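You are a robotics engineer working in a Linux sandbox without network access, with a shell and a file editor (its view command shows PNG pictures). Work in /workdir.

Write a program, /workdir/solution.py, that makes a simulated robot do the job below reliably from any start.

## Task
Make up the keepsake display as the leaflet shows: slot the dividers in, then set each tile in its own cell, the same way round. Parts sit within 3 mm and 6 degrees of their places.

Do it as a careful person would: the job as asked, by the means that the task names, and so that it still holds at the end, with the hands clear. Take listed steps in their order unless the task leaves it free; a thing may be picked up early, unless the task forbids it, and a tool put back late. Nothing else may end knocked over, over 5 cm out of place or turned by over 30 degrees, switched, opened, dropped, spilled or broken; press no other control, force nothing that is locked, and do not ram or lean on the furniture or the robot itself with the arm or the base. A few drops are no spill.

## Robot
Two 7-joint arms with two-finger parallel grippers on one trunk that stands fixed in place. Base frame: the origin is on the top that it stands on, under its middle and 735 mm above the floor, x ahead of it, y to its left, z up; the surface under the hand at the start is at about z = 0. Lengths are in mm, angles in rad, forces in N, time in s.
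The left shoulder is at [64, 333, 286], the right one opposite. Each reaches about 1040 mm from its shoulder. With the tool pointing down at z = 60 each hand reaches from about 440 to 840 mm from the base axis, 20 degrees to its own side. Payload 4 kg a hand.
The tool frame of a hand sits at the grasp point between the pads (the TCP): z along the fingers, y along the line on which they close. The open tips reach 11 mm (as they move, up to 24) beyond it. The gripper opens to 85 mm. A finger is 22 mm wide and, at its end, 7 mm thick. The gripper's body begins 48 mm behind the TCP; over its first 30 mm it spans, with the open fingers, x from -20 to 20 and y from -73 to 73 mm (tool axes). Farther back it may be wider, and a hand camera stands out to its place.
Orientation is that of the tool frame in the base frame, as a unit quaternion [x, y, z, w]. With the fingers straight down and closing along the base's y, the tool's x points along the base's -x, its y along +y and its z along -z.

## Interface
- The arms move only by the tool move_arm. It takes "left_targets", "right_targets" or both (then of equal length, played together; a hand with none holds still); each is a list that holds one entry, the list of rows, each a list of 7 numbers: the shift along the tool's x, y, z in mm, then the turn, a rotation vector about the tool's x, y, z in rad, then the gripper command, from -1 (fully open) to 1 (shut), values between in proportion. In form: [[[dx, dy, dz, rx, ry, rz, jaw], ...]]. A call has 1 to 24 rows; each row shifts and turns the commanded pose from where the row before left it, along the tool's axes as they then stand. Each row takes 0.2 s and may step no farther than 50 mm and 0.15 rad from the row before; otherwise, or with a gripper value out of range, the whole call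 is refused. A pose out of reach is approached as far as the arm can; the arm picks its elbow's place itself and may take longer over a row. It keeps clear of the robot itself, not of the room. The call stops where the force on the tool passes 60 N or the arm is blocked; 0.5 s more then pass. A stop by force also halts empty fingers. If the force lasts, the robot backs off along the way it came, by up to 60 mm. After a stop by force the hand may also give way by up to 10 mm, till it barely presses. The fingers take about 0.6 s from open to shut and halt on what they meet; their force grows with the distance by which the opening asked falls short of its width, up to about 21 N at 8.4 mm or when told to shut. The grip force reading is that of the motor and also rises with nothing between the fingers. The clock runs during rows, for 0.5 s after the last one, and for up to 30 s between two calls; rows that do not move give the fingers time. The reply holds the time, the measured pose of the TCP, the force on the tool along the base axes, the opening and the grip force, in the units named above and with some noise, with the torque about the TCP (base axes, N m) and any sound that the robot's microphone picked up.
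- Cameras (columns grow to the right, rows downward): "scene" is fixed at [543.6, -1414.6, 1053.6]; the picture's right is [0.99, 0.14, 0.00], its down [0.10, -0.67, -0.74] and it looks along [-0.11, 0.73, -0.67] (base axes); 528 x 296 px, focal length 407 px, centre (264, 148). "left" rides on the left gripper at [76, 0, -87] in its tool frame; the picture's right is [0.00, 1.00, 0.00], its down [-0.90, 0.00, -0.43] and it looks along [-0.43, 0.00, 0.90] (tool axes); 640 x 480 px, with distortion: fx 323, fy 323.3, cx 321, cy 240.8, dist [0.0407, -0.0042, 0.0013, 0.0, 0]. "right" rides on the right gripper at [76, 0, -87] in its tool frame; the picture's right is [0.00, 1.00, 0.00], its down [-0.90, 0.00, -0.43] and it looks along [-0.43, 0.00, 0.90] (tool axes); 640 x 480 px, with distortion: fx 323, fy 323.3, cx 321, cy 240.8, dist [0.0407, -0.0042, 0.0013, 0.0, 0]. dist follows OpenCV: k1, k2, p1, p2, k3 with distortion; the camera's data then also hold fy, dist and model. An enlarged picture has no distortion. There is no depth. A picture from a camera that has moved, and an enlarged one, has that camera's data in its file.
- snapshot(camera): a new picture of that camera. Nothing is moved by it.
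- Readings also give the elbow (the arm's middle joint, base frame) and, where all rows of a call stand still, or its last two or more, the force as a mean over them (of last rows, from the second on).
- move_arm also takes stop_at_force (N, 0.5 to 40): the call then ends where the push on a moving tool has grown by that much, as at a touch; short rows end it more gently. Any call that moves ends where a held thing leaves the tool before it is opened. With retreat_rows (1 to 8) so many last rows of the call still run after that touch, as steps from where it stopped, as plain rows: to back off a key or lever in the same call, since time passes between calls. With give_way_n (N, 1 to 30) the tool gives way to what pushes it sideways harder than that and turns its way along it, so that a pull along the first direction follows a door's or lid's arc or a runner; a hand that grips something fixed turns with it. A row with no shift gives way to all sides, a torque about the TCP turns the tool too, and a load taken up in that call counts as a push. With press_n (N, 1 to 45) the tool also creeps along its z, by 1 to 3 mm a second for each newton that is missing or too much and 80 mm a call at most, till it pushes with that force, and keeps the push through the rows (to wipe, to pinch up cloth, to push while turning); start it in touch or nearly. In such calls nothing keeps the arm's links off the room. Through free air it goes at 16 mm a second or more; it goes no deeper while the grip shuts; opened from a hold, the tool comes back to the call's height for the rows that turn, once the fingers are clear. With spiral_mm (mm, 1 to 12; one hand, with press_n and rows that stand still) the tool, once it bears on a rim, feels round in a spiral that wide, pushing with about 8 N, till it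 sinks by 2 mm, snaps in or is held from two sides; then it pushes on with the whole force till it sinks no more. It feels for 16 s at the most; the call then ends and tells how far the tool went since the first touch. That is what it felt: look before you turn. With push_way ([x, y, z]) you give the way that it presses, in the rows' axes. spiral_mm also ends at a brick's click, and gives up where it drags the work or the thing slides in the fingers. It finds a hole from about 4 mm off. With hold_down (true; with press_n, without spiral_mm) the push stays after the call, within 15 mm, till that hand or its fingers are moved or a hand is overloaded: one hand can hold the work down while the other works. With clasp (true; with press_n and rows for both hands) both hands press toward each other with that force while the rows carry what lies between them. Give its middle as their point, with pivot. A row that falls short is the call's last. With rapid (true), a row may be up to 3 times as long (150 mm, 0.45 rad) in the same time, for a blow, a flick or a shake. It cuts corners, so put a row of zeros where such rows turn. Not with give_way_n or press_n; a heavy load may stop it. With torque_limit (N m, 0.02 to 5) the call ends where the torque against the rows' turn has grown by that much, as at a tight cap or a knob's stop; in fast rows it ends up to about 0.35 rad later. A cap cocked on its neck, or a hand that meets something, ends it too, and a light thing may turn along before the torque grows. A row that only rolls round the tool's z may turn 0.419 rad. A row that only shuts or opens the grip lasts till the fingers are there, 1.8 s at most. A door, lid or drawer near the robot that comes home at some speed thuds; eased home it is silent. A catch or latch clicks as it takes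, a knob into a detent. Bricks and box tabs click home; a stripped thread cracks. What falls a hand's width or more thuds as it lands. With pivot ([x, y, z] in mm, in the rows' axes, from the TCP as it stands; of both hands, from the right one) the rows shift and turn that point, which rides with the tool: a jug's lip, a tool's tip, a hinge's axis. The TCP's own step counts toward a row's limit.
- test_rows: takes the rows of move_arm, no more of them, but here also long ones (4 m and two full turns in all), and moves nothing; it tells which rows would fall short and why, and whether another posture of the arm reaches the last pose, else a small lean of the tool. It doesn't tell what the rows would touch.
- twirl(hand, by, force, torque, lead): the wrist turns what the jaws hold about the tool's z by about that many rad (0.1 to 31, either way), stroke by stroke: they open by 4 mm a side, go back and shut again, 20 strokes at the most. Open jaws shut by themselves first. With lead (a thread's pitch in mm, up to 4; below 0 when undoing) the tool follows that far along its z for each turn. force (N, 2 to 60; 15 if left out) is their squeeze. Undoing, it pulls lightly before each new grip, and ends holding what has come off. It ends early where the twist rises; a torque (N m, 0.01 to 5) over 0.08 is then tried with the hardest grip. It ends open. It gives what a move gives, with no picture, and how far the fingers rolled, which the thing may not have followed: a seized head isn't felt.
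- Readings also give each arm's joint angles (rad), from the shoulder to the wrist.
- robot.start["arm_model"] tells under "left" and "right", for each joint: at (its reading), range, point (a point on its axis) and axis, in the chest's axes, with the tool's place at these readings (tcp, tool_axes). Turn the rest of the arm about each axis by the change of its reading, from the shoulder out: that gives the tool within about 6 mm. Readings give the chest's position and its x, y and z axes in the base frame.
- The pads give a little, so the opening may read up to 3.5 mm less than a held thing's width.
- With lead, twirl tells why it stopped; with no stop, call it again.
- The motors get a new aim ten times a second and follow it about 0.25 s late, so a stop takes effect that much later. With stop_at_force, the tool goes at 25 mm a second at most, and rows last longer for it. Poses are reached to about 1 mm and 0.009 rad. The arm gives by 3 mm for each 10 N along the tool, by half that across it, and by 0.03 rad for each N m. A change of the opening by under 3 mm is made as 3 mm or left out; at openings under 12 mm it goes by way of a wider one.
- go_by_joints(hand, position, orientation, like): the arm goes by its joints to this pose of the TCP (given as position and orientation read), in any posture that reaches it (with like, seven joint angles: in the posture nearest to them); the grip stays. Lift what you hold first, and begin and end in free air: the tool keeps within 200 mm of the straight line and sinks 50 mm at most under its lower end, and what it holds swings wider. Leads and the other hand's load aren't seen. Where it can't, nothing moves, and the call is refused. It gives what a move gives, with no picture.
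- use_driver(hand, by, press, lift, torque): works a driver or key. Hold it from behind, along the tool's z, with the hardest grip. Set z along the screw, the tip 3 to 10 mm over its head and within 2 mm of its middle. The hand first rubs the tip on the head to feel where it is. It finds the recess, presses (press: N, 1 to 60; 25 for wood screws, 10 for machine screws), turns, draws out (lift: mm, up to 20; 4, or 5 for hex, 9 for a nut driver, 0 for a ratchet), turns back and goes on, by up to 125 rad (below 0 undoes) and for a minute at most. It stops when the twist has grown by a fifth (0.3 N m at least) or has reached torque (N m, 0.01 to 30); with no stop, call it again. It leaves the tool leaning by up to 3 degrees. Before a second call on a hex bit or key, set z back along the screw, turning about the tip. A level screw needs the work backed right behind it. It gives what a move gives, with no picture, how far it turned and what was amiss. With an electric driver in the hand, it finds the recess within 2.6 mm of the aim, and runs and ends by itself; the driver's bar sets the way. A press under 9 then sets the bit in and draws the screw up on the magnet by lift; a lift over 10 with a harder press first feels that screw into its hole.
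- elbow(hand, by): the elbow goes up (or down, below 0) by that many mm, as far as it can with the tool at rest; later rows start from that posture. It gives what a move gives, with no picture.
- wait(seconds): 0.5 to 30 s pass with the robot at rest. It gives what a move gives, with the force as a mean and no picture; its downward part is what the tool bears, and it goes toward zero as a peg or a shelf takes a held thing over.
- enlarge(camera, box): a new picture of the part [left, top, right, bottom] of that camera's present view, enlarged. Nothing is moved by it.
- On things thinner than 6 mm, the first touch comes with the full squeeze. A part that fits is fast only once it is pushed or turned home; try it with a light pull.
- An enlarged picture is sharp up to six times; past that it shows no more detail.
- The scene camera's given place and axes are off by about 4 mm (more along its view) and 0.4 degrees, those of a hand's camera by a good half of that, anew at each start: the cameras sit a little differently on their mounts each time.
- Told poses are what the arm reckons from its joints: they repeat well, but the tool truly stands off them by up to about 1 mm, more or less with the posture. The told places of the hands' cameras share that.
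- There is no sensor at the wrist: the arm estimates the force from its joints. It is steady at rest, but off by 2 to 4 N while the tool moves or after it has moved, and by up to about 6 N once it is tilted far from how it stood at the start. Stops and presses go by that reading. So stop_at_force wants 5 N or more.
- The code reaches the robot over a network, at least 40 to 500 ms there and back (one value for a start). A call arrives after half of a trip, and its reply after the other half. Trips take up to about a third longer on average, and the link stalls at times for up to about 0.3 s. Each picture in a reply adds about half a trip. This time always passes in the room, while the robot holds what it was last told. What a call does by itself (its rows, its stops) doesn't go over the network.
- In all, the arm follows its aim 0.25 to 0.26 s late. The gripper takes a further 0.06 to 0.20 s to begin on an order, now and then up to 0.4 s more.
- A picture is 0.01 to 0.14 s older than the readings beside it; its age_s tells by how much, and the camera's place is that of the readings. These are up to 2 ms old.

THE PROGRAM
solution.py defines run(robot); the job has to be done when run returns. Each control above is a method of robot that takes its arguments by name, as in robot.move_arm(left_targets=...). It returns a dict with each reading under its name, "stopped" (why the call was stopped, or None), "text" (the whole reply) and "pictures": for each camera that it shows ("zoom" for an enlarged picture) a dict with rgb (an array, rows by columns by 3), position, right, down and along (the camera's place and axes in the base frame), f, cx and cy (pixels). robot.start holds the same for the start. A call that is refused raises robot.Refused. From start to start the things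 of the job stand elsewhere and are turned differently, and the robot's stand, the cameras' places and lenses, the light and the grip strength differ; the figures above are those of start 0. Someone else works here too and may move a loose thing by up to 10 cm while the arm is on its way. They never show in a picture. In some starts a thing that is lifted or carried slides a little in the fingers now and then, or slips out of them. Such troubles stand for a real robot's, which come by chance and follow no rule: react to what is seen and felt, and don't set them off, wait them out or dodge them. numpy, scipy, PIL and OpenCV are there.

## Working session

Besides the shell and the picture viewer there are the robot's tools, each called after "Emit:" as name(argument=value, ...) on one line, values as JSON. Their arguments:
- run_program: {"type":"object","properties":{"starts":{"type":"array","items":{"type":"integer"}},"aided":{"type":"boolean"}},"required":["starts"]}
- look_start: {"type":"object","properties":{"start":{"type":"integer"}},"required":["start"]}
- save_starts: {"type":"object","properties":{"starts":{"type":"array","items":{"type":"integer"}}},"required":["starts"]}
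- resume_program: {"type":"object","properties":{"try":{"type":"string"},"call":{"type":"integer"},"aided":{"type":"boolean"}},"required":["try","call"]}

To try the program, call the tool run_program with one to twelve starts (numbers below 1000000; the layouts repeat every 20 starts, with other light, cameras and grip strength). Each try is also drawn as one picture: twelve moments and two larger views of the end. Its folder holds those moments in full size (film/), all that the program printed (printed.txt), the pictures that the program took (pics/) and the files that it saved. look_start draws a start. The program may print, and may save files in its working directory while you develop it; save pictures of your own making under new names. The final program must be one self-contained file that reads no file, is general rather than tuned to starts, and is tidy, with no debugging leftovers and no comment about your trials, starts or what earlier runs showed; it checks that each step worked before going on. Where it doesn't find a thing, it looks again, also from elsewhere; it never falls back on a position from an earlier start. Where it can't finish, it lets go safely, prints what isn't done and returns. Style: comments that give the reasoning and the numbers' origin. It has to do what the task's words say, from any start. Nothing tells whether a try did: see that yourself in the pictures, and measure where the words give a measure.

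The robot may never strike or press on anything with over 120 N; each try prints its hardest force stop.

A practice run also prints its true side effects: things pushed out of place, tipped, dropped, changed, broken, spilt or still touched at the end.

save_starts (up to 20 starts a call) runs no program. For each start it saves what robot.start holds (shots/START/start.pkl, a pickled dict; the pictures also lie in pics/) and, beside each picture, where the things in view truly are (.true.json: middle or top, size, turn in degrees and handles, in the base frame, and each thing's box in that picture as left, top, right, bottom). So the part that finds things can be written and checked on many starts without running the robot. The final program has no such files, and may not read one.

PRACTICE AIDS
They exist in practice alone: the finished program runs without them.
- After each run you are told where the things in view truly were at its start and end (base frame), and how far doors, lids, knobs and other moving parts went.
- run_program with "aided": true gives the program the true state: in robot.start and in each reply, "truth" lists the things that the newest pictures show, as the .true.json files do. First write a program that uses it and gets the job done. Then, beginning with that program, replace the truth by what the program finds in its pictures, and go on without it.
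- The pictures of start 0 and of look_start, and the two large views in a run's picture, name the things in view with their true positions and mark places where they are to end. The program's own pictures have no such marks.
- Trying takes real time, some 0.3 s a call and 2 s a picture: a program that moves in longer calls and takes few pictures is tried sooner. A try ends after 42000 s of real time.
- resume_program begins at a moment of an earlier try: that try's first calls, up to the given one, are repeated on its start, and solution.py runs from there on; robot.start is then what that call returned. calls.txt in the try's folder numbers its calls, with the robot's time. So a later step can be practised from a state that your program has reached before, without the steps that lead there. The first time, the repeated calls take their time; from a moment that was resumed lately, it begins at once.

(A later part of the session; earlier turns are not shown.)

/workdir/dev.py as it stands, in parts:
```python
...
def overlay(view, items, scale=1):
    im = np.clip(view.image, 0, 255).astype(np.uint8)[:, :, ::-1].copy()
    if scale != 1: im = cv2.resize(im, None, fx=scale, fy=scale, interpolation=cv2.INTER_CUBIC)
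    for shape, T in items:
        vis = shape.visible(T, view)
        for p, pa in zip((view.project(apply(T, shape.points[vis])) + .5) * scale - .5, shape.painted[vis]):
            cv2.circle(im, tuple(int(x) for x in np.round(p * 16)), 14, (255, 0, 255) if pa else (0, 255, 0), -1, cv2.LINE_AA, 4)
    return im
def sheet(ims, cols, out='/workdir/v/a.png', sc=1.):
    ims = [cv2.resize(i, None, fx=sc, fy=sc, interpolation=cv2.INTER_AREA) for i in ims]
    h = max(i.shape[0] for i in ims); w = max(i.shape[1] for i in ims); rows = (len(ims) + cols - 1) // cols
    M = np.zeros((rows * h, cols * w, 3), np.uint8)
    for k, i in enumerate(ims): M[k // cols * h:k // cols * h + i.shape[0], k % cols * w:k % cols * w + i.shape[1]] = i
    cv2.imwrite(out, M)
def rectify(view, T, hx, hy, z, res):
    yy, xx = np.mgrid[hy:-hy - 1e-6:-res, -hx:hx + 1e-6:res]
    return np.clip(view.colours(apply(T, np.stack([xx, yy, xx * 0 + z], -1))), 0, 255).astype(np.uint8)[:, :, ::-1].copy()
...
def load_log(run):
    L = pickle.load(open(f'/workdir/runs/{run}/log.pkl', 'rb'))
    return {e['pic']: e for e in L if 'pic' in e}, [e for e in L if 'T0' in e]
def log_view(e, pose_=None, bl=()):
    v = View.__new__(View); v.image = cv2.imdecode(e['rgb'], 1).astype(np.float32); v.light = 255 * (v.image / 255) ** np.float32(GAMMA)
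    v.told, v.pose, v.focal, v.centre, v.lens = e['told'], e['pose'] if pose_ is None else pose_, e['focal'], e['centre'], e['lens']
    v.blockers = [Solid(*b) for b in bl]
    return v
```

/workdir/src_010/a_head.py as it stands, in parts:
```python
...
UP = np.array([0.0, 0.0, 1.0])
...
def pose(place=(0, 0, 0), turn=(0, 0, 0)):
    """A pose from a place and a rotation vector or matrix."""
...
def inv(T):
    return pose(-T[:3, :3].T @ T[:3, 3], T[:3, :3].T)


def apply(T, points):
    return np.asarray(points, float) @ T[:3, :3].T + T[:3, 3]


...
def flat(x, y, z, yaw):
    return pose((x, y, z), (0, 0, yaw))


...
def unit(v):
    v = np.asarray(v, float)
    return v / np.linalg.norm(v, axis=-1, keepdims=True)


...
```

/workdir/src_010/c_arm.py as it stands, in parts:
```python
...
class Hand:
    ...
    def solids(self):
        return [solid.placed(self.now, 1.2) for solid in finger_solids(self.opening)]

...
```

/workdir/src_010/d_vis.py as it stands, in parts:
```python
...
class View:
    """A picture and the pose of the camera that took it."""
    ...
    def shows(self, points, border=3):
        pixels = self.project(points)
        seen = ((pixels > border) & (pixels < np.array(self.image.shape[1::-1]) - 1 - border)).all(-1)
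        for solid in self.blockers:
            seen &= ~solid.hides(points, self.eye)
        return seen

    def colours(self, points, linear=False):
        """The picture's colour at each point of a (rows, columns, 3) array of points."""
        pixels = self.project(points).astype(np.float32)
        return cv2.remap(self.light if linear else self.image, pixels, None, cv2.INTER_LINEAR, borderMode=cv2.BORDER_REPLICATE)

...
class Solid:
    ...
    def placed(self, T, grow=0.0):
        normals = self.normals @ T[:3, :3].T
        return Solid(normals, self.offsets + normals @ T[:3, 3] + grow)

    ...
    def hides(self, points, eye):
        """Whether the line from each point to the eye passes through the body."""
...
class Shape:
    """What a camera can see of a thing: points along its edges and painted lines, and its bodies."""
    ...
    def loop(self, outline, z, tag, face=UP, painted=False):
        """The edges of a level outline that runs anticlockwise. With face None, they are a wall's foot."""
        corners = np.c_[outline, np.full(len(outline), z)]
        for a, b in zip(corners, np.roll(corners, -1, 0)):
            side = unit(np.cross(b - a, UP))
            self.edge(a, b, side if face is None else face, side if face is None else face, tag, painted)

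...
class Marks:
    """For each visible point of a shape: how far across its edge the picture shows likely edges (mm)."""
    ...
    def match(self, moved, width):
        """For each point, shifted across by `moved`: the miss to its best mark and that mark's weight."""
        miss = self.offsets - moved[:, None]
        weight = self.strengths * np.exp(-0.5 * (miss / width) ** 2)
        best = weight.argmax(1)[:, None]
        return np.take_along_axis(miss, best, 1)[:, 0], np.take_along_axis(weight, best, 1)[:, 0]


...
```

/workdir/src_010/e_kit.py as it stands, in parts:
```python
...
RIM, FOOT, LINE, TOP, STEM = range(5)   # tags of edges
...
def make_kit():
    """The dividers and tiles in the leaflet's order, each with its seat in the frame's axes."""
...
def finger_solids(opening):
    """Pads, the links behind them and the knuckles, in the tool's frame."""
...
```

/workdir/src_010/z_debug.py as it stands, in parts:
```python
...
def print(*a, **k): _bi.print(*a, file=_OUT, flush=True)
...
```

```bash
cd /workdir && ls runs | tr '\n' ' ' && ls runs/011_start23 && python3 - <<'E'
import pickle
L=pickle.load(open('runs/011_start23/survey.pkl','rb'))
for e in L:
    print(e.keys(), e.get('side'), e.get('ok'), e.get('strain'), e['pic']['rgb'].shape, e['pic']['position'])
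print(L[0]['truth'])
E
cat solution.py | tail -45
```

```text
002_start11 003_start0 003_start1 003_start10 003_start2 003_start4 003_start7 004_start10 005_start10 006_start10 006_start2 007_start10 008_start10 009_start10 010_start1 010_start10 010_start2 010_start3 010_start5 010_start6 011_start23 011_start25 011_start26 011_start28 011_start29 011_start32 011_start33 011_start34 011_start35 011_start36 011_start37 011_start38 calls.txt
film
film.png
pics
printed.txt
solution.py
survey.pkl
dict_keys(['pic', 'side', 'tool', 'truth', 'ok', 'strain']) right True 0.0 (480, 640, 3) [ 460.  -331.2  450.5]
dict_keys(['pic', 'side', 'tool', 'truth', 'ok', 'strain']) right True 0.0 (480, 640, 3) [ 585.7 -521.1  430.3]
dict_keys(['pic', 'side', 'tool', 'truth', 'ok', 'strain']) right True 0.0 (480, 640, 3) [ 405.5 -519.8  430.4]
dict_keys(['pic', 'side', 'tool', 'truth', 'ok', 'strain']) right True 0.0 (480, 640, 3) [ 375.6 -427.5  430.4]
dict_keys(['pic', 'side']) scene None None (296, 528, 3) [ 205.7 -740.1 1049.5]
dict_keys(['pic', 'side', 'tool', 'truth', 'ok', 'strain']) left True 0.0 (480, 640, 3) [ 262.1 -116.6  430.1]
[{'name': 'long divider', 'centre': [110.0, -187.0, 21.0], 'size': [192.0, 4.0, 24.0], 'yaw': -45.0, 'tilt': 0, 'foot_top_z': [9.0, 33.0]}, {'name': 'long divider', 'centre': [159.0, -138.0, 21.0], 'size': [192.0, 4.0, 24.0], 'yaw': -45.0, 'tilt': 0, 'foot_top_z': [9.0, 33.0]}, {'name': 'short divider', 'centre': [209.0, -88.0, 21.0], 'size': [162.0, 4.0, 24.0], 'yaw': -45.0, 'tilt': 0, 'foot_top_z': [9.0, 33.0]}, {'name': 'short divider', 'centre': [258.0, -39.0, 21.0], 'size': [162.0, 4.0, 24.0], 'yaw': -45.0, 'tilt': 0, 'foot_top_z': [9.0, 33.0]}, {'name': 'cotton reel tile', 'centre': [254.0, -490.0, 19.0], 'size': [50.0, 44.0, 38.0], 'yaw': 131.0, 'tilt':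 0, 'foot_top_z': [0.0, 38.0]}, {'name': 'wooden house tile', 'centre': [643.0, -431.0, 26.0], 'size': [72.0, 44.0, 34.0], 'yaw': -45.0, 'tilt': 0, 'foot_top_z': [9.0, 43.0]}, {'name': 'thimble tile', 'centre': [677.0, -525.0, 27.0], 'size': [50.0, 44.0, 36.0], 'yaw': -88.0, 'tilt': 0, 'foot_top_z': [9.0, 45.0]}, {'name': 'wooden star tile', 'centre': [604.0, -356.0, 26.0], 'size': [50.0, 54.0, 34.0], 'yaw': -140.0, 'tilt': 0, 'foot_top_z': [9.0, 43.0]}, {'name': 'holiday photo tile', 'centre': [478.0, -566.0, 26.0], 'size': [72.0, 54.0, 34.0], 'yaw': -64.0, 'tilt': 0, 'foot_top_z': [9.0, 43.0]}, {'name': 'wooden heart tile', 'centre': [619.0, -659.0, 26.0], 'size': [50.0, 54.0, 34.0], 'yaw': 149.0, 'tilt': 0, 'foot_top_z': [9.0, 43.0]}, {'name': 'paper rose tile', 'centre': [763.0, -459.0, 26.0], 'size': [50.0, 44.0, 33.0], 'yaw': -110.0, 'tilt': 0, 'foot_top_z': [9.0, 42.0]}, {'name': 'toy block tile', 'centre': [556.0, -459.0, 26.0], 'size': [72.0, 44.0, 34.0], 'yaw': 117.0, 'tilt': 0, 'foot_top_z': [9.0, 43.0]}, {'name': 'party cork tile', 'centre': [487.0, -216.0, 29.0], 'size': [50.0, 44.0, 39.0], 'yaw': 144.0, 'tilt': 0, 'foot_top_z': [9.0, 48.0]}, {'name': 'keepsake frame', 'centre': [385.0, -301.0, 24.0], 'size': [204.0, 176.0, 29.0], 'yaw': -45.0, 'tilt': 0, 'foot_top_z': [9.0, 38.0]}, {'name': 'keepsake display leaflet', 'centre': [575.0, -111.0, 133.0], 'size': [420.0, 193.0, 265.0], 'yaw': -45.0, 'tilt': 0, 'foot_top_z': [0.0, 265.0]}, {'name': 'project board', 'centre': [385.0, -301.0, 10.0], 'size': [840.0, 320.0, 19.0], 'yaw': -45.0, 'tilt': 0, 'foot_top_z': [0.0, 19.0]}]
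        self.begin()
        for part in self.parts:
            self.place(part)
            if isinstance(part, Divider) and not part.seated:
                break
        for hand in self.hands:
            self.park(hand)


CLEAR_SIGHT = unit((0, -0.15, 1))       # in a hand camera's axes: the part of its picture that the fingers leave free


def aimed(hand, eye, point, heading):
    """The tool pose that has its camera at `eye` and the point in the clear upper part of its picture."""
    T = downward(0, 0, 0, heading)
    sight = (T @ hand.camera)[:3, :3] @ CLEAR_SIGHT
    wanted = unit(point - eye)
    T = pose(turn=unit(np.cross(sight, wanted)) * np.arccos(np.clip(sight @ wanted, -1, 1))) @ T
    return shifted(T, eye - apply(T, hand.camera[:3, 3]))


def run(robot):
    Job(robot).run()

import pickle
def run(robot):
    j = Job(robot); F = flat(385, -301, 38, -np.pi/4); out = []
    j.scenery = [Solid([(0,-.89,.45),(1,0,0),(-1,0,0),UP],[-.89*165+.45*-38,260,230,230]).placed(F), Solid([(0,-1,0)],[-360]).placed(F)]
    for h in j.hands: h.move(at_height(h.aim, 360))
    for h in j.hands: j.park(h)
    def shot(h, eye, point):
        Ts = [aimed(h, np.array(eye, float), np.array(point, float), a) for a in np.arange(12) * np.pi / 6]
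        T = min(Ts, key=lambda T: h.chain.strain(T) + .1 * abs(wrap(yaw_of(T @ inv(h.aim)))))
        ok = h.move(T)
        r = robot.snapshot(camera=h.side)
        out.append(dict(pic=r['pictures'][h.side], side=h.side, tool=h.now, truth=r['truth'], ok=ok, strain=h.chain.strain(T)))
    shot(j.right, (460, -330, 450), (460, -330, 0))
    for u, v in ((330, 0), (170, -140), (-20, -150)):
        p = apply(F, (u, v, -38)); e = p + (0, 0, 430); d = e[:2] - j.right.chain.shoulder[:2]; r = np.linalg.norm(d)
        e[:2] += d * (np.clip(r, 330, 560) / r - 1)
        shot(j.right, e, p)
    r = robot.enlarge(camera='scene', box=[290, 60, 430, 190]); out.append(dict(pic=r['pictures']['zoom'], side='scene'))
    j.park(j.right)
    p = apply(F, (-260, 0, -38)); shot(j.left, p + (60, 0, 430), p)
    pickle.dump(out, open('survey.pkl', 'wb'))
```

```bash
cd /workdir && cat > s1.py <<'E'
from dev import *
ims=[]
for s in (23,25,26,28,29,32,33,34,35,36,37,38):
    L=pickle.load(open(f'runs/011_start{s}/survey.pkl','rb'))
    ims.append(L[4]['pic']['rgb'][:,100:440,::-1])
sheet(ims,4,sc=1.2)
ims=[]
for s in (23,28):
    L=pickle.load(open(f'runs/011_start{s}/survey.pkl','rb'))
    ims+= [e['pic']['rgb'][:,:,::-1] for e in L if e['side']!='scene']
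    ims.append(cv2.resize(pickle.load(open(f'shots/{s-20}/start.pkl','rb'))['pictures']['scene']['rgb'][:,:,::-1],(640,359)))
sheet(ims,3,out='v/b.png',sc=.8)
E
python3 s1.py
```

```text
(no output)
```

View /workdir/v/a.png

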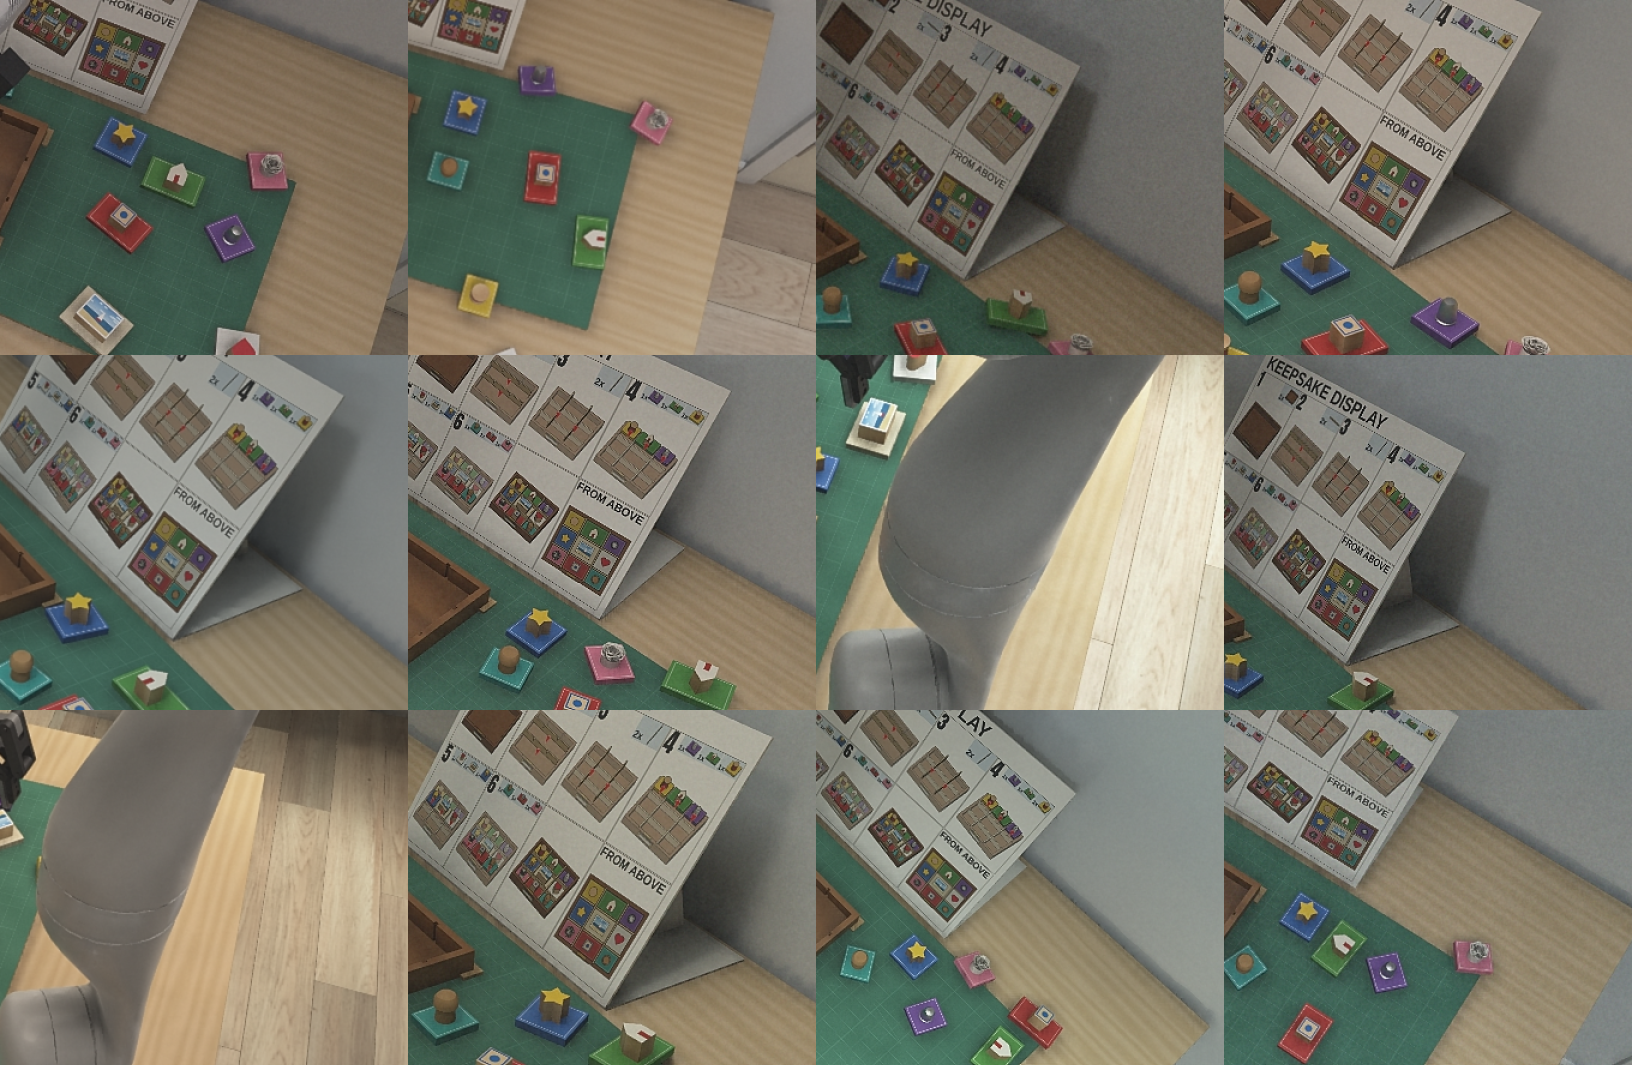

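View /workdir/v/b.png

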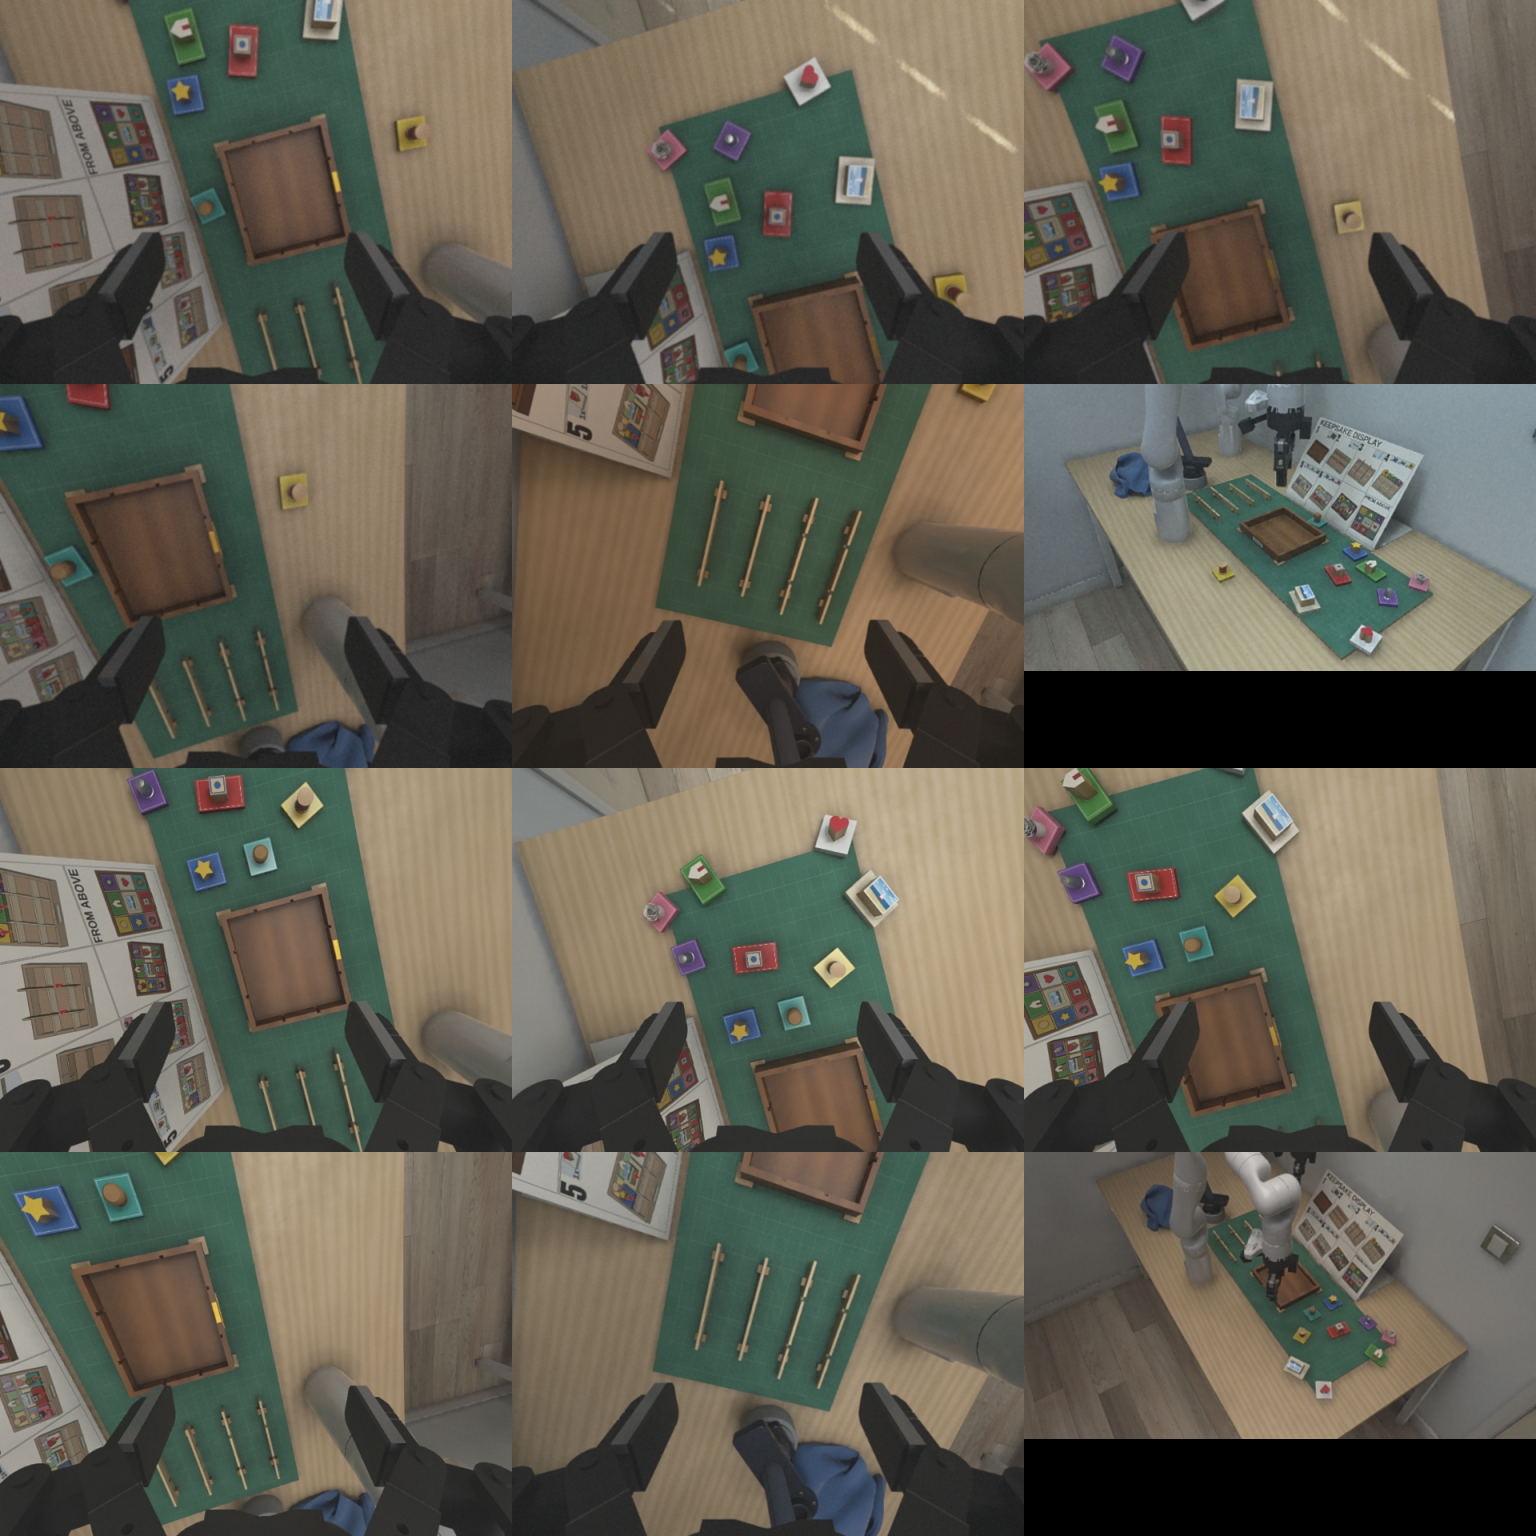

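```bash
cd /workdir && cat > sv.py <<'E'
from dev import *
F = flat(385, -301, 38, -np.pi/4)
NAMES = {'cotton reel':'reel','toy block':'block'}
STARTS=(23,25,26,28,29,32,33,34,35,36,37,38)
def true_pose(t):
    c=np.array(t['centre'],float); T=flat(*c,np.radians(t['yaw']))
    if t['tilt']:
        u,v,_=apply(inv(F),c); d=np.array([np.sign(u)*(abs(u)>392),np.sign(v)*(abs(v)>132),0.]); d=F[:3,:3]@unit(d+1e-9)
        T=pose(c,cv2.Rodrigues(np.cross(UP,d)*np.radians(t['tilt']))[0]@T[:3,:3])
    return T@pose((0,0,(10 - t['size'][2]/2) if 'tile' in t['name'] else 12))
def survey(s):
    L=pickle.load(open(f'/workdir/runs/011_start{s}/survey.pkl','rb')); views=[]; truth={}
    for e in L:
        if e['side']=='scene': continue
        v=View(e['pic']); v.side=e['side']; v.blockers=[x.placed(e['tool'],2) for x in finger_solids(85)]; views.append(v)
        for t in e['truth']:
            if 'tile' in t['name']: truth[t['name']]=t
    return views, truth
def tile_truth(truth, tile):
    ts=[t for n,t in truth.items() if NAMES.get(tile.name,tile.name) in n]
    return true_pose(ts[0]) if ts else None
E
cat > s2.py <<'E'
from sv import *
ims=[]
for s in STARTS:
    views,truth=survey(s)
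    L=F@pose((0,178,-38),(np.radians(62),0,0))@pose((150,70,0))
    ims.append(rectify(views[0],L,75,80,0,.6))
sheet(ims,6)
E
python3 s2.py
```

```text
(no output)
```

View /workdir/v/a.png

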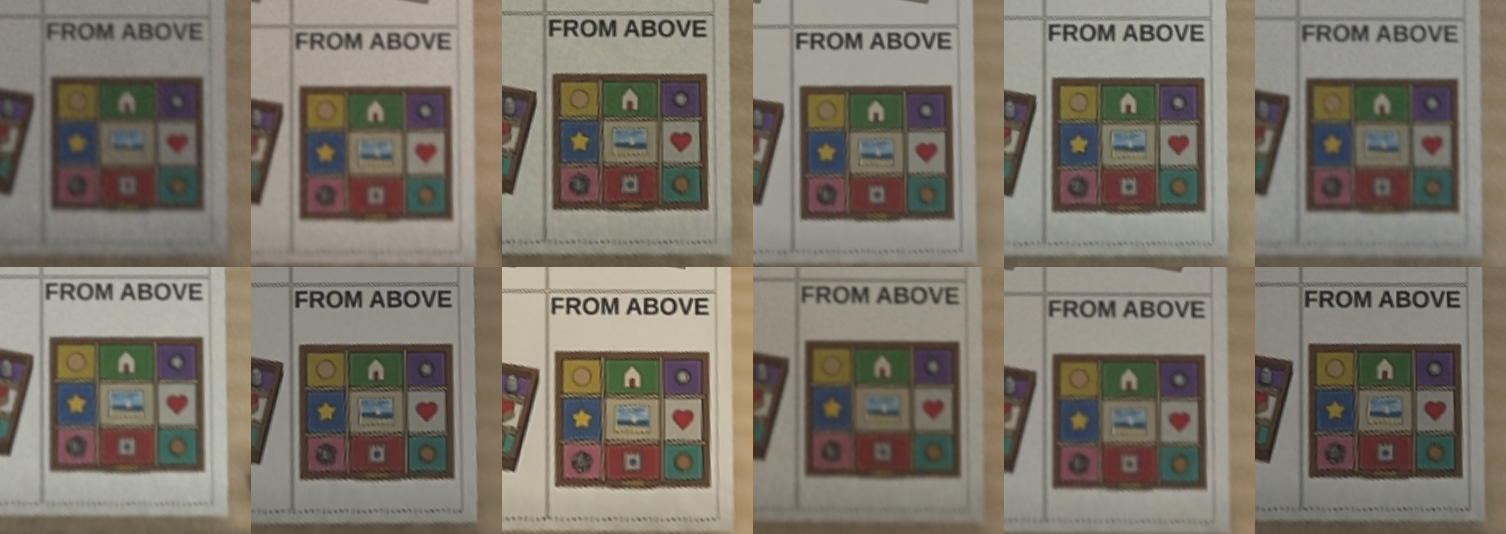

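```bash
cd /workdir && cat > s3.py <<'E'
from sv import *
_,tiles=make_kit()
rows=[]
for s in STARTS:
    views,truth=survey(s)
    row=[]
    for t in tiles:
        T=tile_truth(truth,t)
        vs=[v for v in views if T is not None and v.shows(apply(T,t.corners),2).all()]
        vs.sort(key=lambda v:np.linalg.norm((v.eye-T[:3,3])[:2]))
        for v in (vs[:1]+vs[-1:]) if vs else [None,None]:
            row.append(rectify(v,T,42,42,0,1.0) if v else np.zeros((85,85,3),np.uint8))
    rows+=row
sheet(rows,18,sc=1.1)
E
python3 s3.py
```

```text
(no output)
```

View /workdir/v/a.png

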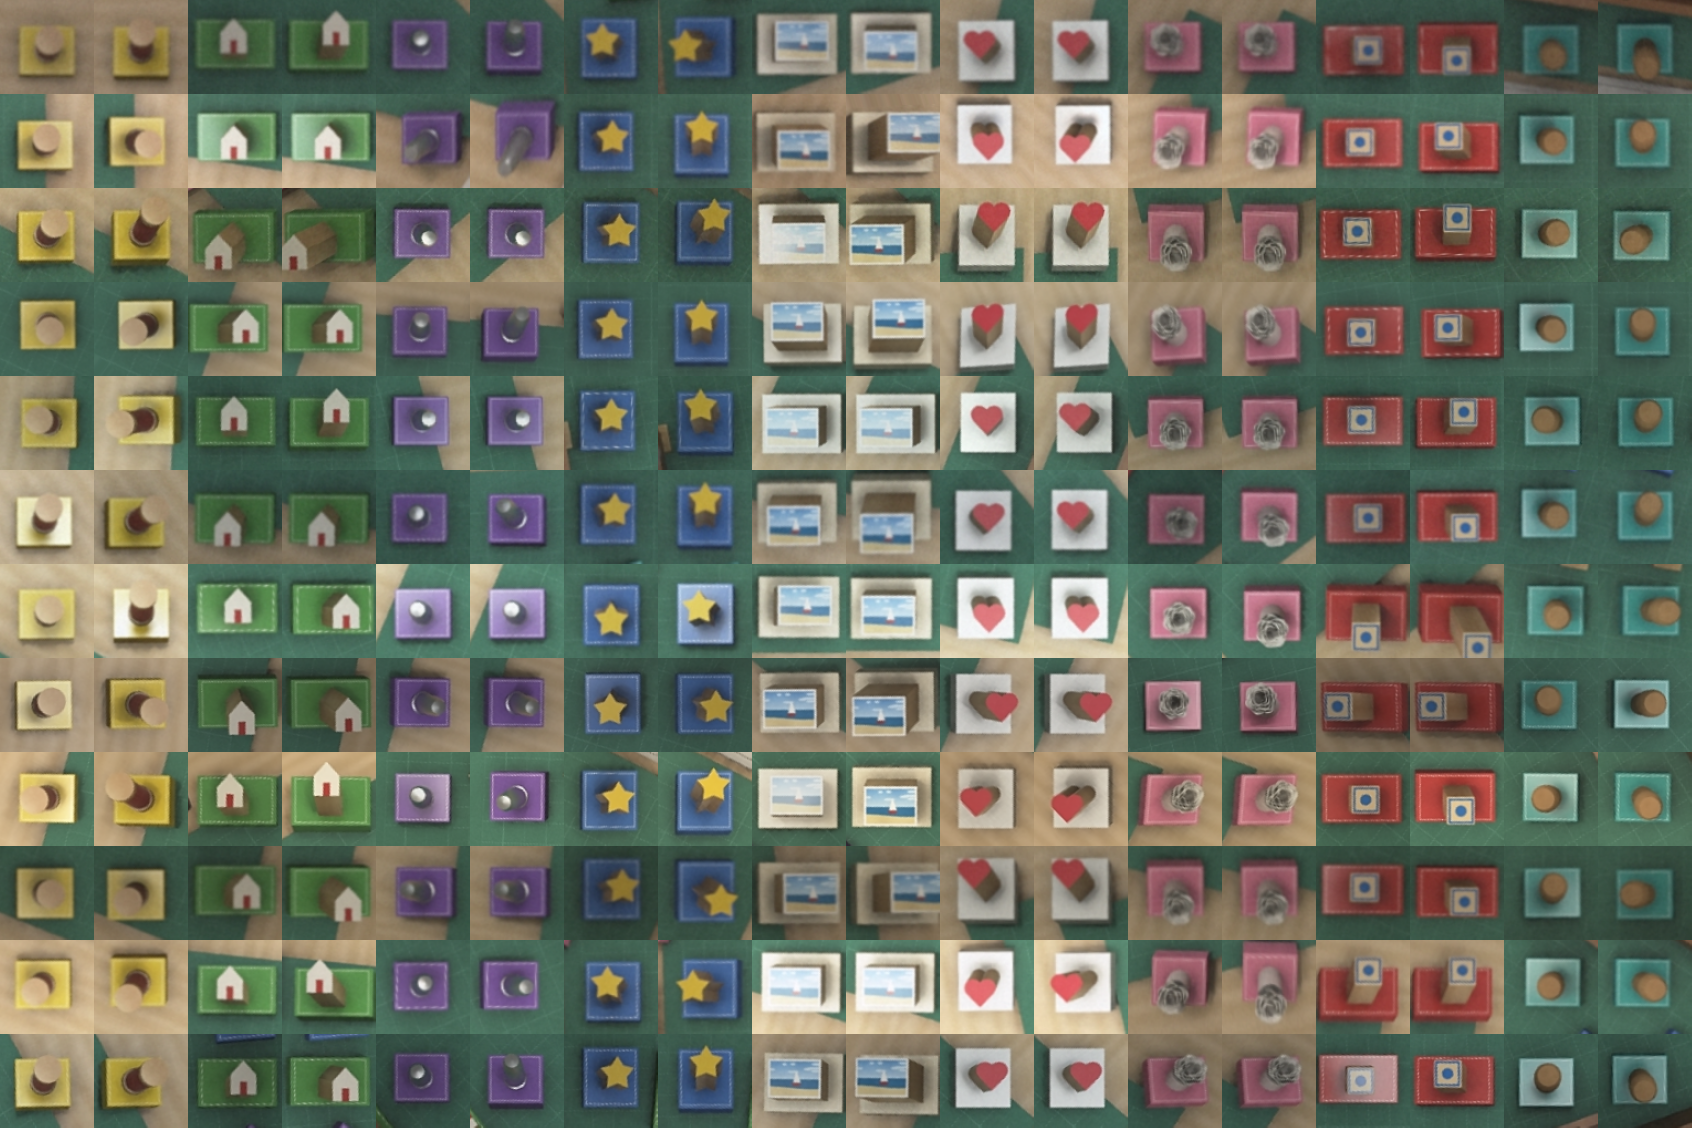

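```bash
cd /workdir && cat > s4.py <<'E'
from sv import *
_,tiles=make_kit()
uu,vv=np.mgrid[-400:400:8,-150:150:8]; MAT=apply(F,np.stack([uu,vv,uu*0-29],-1))
uu,vv=np.mgrid[-100:500:8,-330:-180:8]; TAB=apply(F,np.stack([uu,vv,uu*0-38],-1))
uu,vv=np.mgrid[-60:60:4,-50:50:4]; FL=apply(F,np.stack([uu,vv,uu*0-24],-1))
data={}
for s in STARTS:
    views,truth=survey(s)
    out=[]
    for v in views:
        c=v.colours(MAT,True)[v.shows(MAT)]; c=c[(c[:,1]>1.5*c[:,0])&(c[:,1]>c[:,2])]
        m=np.median(c,0); tb=v.colours(TAB,True)[v.shows(TAB)]; tb=np.median(tb,0) if len(tb)>100 else m*np.nan
        fl=v.colours(FL,True)[v.shows(FL)]; fl=np.median(fl,0) if len(fl)>100 else m*np.nan
        out.append(m); v.m=m
        data.setdefault('table',[]).append(tb/m); data.setdefault('frame',[]).append(fl/m)
        for t in tiles:
            T=tile_truth(truth,t)
            if T is None: continue
            yy,xx=np.mgrid[-.8:.81:.1,-.8:.81:.1]; P=np.stack([xx*t.size[0]/2,yy*t.size[1]/2,xx*0],-1)
            ok=v.shows(apply(T,P))&~t.solids[1].placed(T,2).hides(apply(T,P),v.eye)
            if ok.sum()>20: data.setdefault(t.name,[]).append(np.median(v.colours(apply(T,P),True)[ok],0)/m)
            P=np.stack([xx*5,yy*5+(3 if t.name=='house' else 0),xx*0+t.height],-1)
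            if v.shows(apply(T,P)).all(): data.setdefault(t.name+' top',[]).append(np.median(v.colours(apply(T,P),True).reshape(-1,3),0)/m)
    print(s,np.round(out).astype(int).tolist())
W=np.nanmedian(data['heart'],0); print('white/mat',W)
for k,d in data.items():
    d=np.array(d)/W; print('%-16s'%k,len(d),np.nanpercentile(d,10,0).round(2),np.nanmedian(d,0).round(2),np.nanpercentile(d,90,0).round(2))
E
python3 s4.py
```

```text
23 [[9, 21, 16], [9, 21, 15], [9, 21, 15], [7, 17, 12], [11, 20, 11]]
25 [[11, 24, 17], [16, 37, 26], [15, 35, 24], [11, 24, 17], [10, 24, 17]]
26 [[12, 28, 18], [13, 31, 20], [11, 27, 17], [13, 29, 18], [7, 17, 12]]
28 [[12, 28, 19], [13, 32, 23], [12, 29, 21], [12, 27, 19], [12, 27, 20]]
29 [[12, 31, 21], [11, 29, 20], [11, 28, 19], [13, 31, 22], [9, 22, 16]]
32 [[10, 25, 19], [9, 23, 17], [13, 33, 24], [10, 23, 17], [11, 21, 13]]
33 [[15, 37, 26], [16, 42, 29], [15, 40, 27], [11, 26, 18], [7, 19, 14]]
34 [[11, 24, 17], [10, 23, 16], [10, 23, 16], [10, 22, 16], [8, 17, 13]]
35 [[16, 36, 22], [15, 35, 21], [20, 45, 28], [13, 29, 18], [19, 41, 26]]
36 [[9, 19, 12], [8, 20, 13], [9, 22, 14], [7, 15, 10], [8, 18, 13]]
37 [[13, 31, 21], [18, 45, 30], [17, 43, 28], [13, 29, 20], [15, 35, 22]]
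38 [[8, 20, 14], [9, 23, 16], [12, 29, 20], [9, 21, 15], [12, 28, 20]]
white/mat [12.234  4.87   6.985]
table            60 [0.64 0.53 0.33] [0.82 0.65 0.4 ] [0.97 0.8  0.51]
frame            60 [0.22 0.11 0.06] [0.32 0.18 0.1 ] [0.46 0.28 0.18]
cotton reel      38 [0.75 0.58 0.08] [0.86 0.7  0.19] [1.19 1.08 0.53]
cotton reel top  32 [0.71 0.5  0.3 ] [0.83 0.6  0.35] [1.   0.78 0.49]
house            34 [0.1  0.25 0.07] [0.12 0.32 0.09] [0.14 0.38 0.11]
house top        32 [0.69 0.67 0.55] [0.86 0.83 0.71] [1.04 1.03 0.87]
star             48 [0.06 0.13 0.31] [0.08 0.18 0.41] [0.11 0.22 0.5 ]
star top         44 [0.66 0.45 0.06] [0.87 0.65 0.08] [1.02 0.78 0.11]
photo            34 [0.42 0.4  0.3 ] [0.62 0.57 0.43] [0.85 0.81 0.66]
toy block        35 [0.36 0.05 0.05] [0.48 0.07 0.06] [0.57 0.13 0.12]
toy block top    30 [0.09 0.2  0.36] [0.2  0.29 0.44] [0.64 0.64 0.6 ]
cork             46 [0.07 0.31 0.27] [0.1  0.39 0.34] [0.26 0.58 0.53]
cork top         45 [0.4  0.24 0.11] [0.48 0.3  0.14] [0.56 0.36 0.17]
thimble          27 [0.18 0.1  0.31] [0.22 0.12 0.39] [0.34 0.24 0.57]
thimble top      23 [0.24 0.23 0.27] [0.4  0.37 0.32] [0.97 1.01 1.05]
photo top        27 [0.45 0.5  0.6 ] [0.66 0.85 0.98] [0.98 1.14 1.3 ]
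heart            25 [0.77 0.8  0.74] [1. 1. 1.] [1.19 1.21 1.16]
heart top        21 [0.64 0.1  0.11] [0.82 0.15 0.17] [0.96 0.19 0.21]
rose             26 [0.5  0.18 0.24] [0.68 0.23 0.32] [0.8  0.28 0.39]
rose top         20 [0.14 0.13 0.11] [0.21 0.19 0.17] [0.48 0.44 0.38]
```

```bash
cd /workdir && cat > s5.py <<'E'
from sv import *
_,tiles=make_kit(); K={t.name:t for t in tiles}
ims=[]
for name,z,h in (('rose',20,22),('toy block',12,30),('cotton reel',14,30)):
  for j in (0,1):
    for r in (10,1,2,3,5,6):
        pics,fits=load_log(f'010_start{r}')
        fs=[f for f in fits if f['part']==name]
        if len(fs)<2: ims.append(np.zeros((10,10,3),np.uint8)); continue
        f=fs[j]; v=log_view(pics[f['n'][0]],f['poses'][0])
        im=rectify(v,f['T'],h,h,z,h/110); ims.append(np.clip(im*(150/np.percentile(im,80)),0,255).astype(np.uint8))
sheet(ims,6)
E
python3 s5.py
```

```text
(no output)
```

View /workdir/v/a.png

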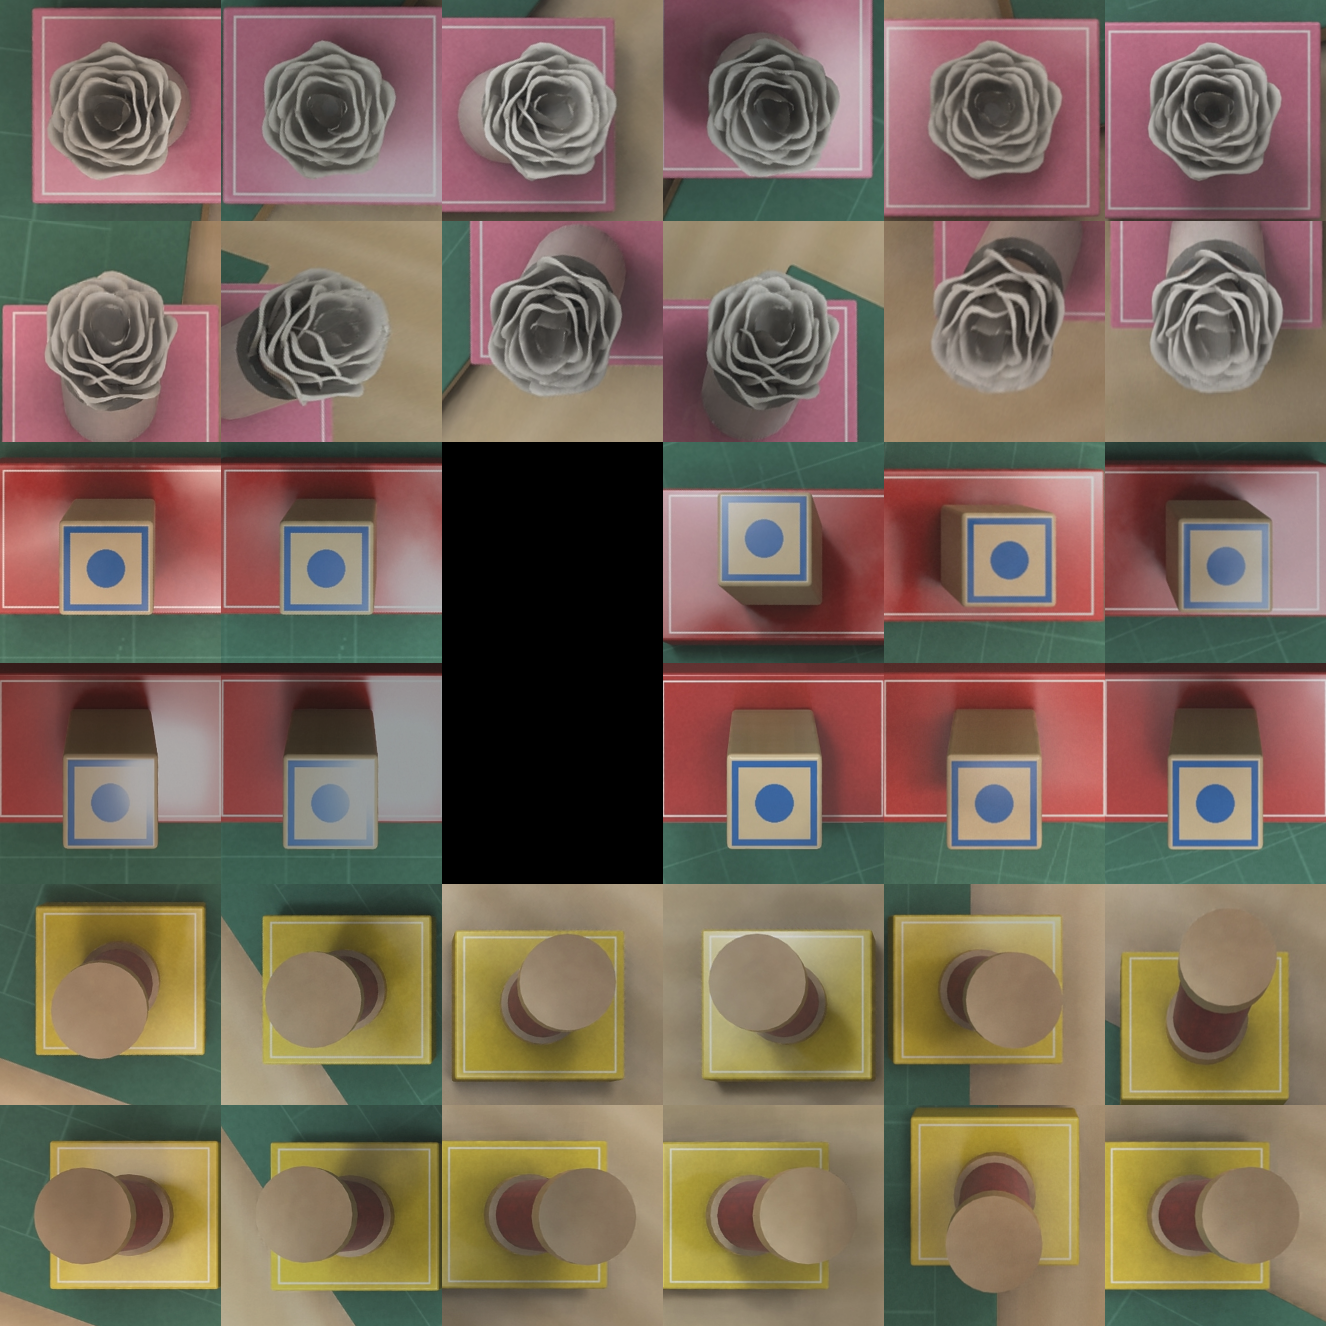

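```bash
cd /workdir && cat > s6.py <<'E'
from sv import *
V=[]
for r in (10,1,2,3,5,6):
    pics,fits=load_log(f'010_start{r}')
    fs=[f for f in fits if f['part']=='rose']
    for f in fs[:2]:
        V.append((log_view(pics[f['n'][0]],f['poses'][0]),f['T']))
def rose(ph,r1,r2,z):
    a=ph+np.arange(14)*np.pi/7
    s=Shape(2.0); s.loop(np.c_[np.cos(a),np.sin(a)]*np.tile([r1,r2],7)[:,None],z,TOP); return s
def sup(s,v,T):
    m=Marks(s,T,v,2.0); return m.match(np.zeros(len(m.index)),.35)[1].mean()
from scipy.optimize import minimize
best=None
for z in (17,19,21):
    f=lambda p:-np.mean([sup(rose(np.radians(p[0]),p[1],p[2],p[3]),v,T) for v,T in V])
    r=minimize(f,[93,14,12,z],method='Nelder-Mead',options=dict(initial_simplex=np.array([93,14,12,z])+np.vstack([np.zeros(4),np.diag([4,.4,.4,1])]),maxfev=100)); print(r.x,r.fun)
    if best is None or r.fun<best.fun: best=r
p=best.x
for v,T in V: print('%.2f %.2f'%(sup(rose(np.radians(p[0]),*p[1:]),v,T),sup(rose(np.radians(p[0]+180),*p[1:]),v,T)))
sheet([overlay(v,[(rose(np.radians(p[0]),*p[1:]),T)])[100:380,160:480] for v,T in V],4)
E
python3 s6.py
```

```text
[92.51  14.328 11.979 17.042] -0.4421816402604655
[95.665 12.58  12.241 19.814] -0.5559937110119098
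[105.239  12.229  12.404  19.829] -0.5461235547500751
0.60 0.59
0.64 0.57
0.49 0.45
0.60 0.59
0.57 0.57
0.57 0.51
0.57 0.49
0.63 0.58
0.53 0.53
0.46 0.50
0.56 0.52
0.45 0.48
```

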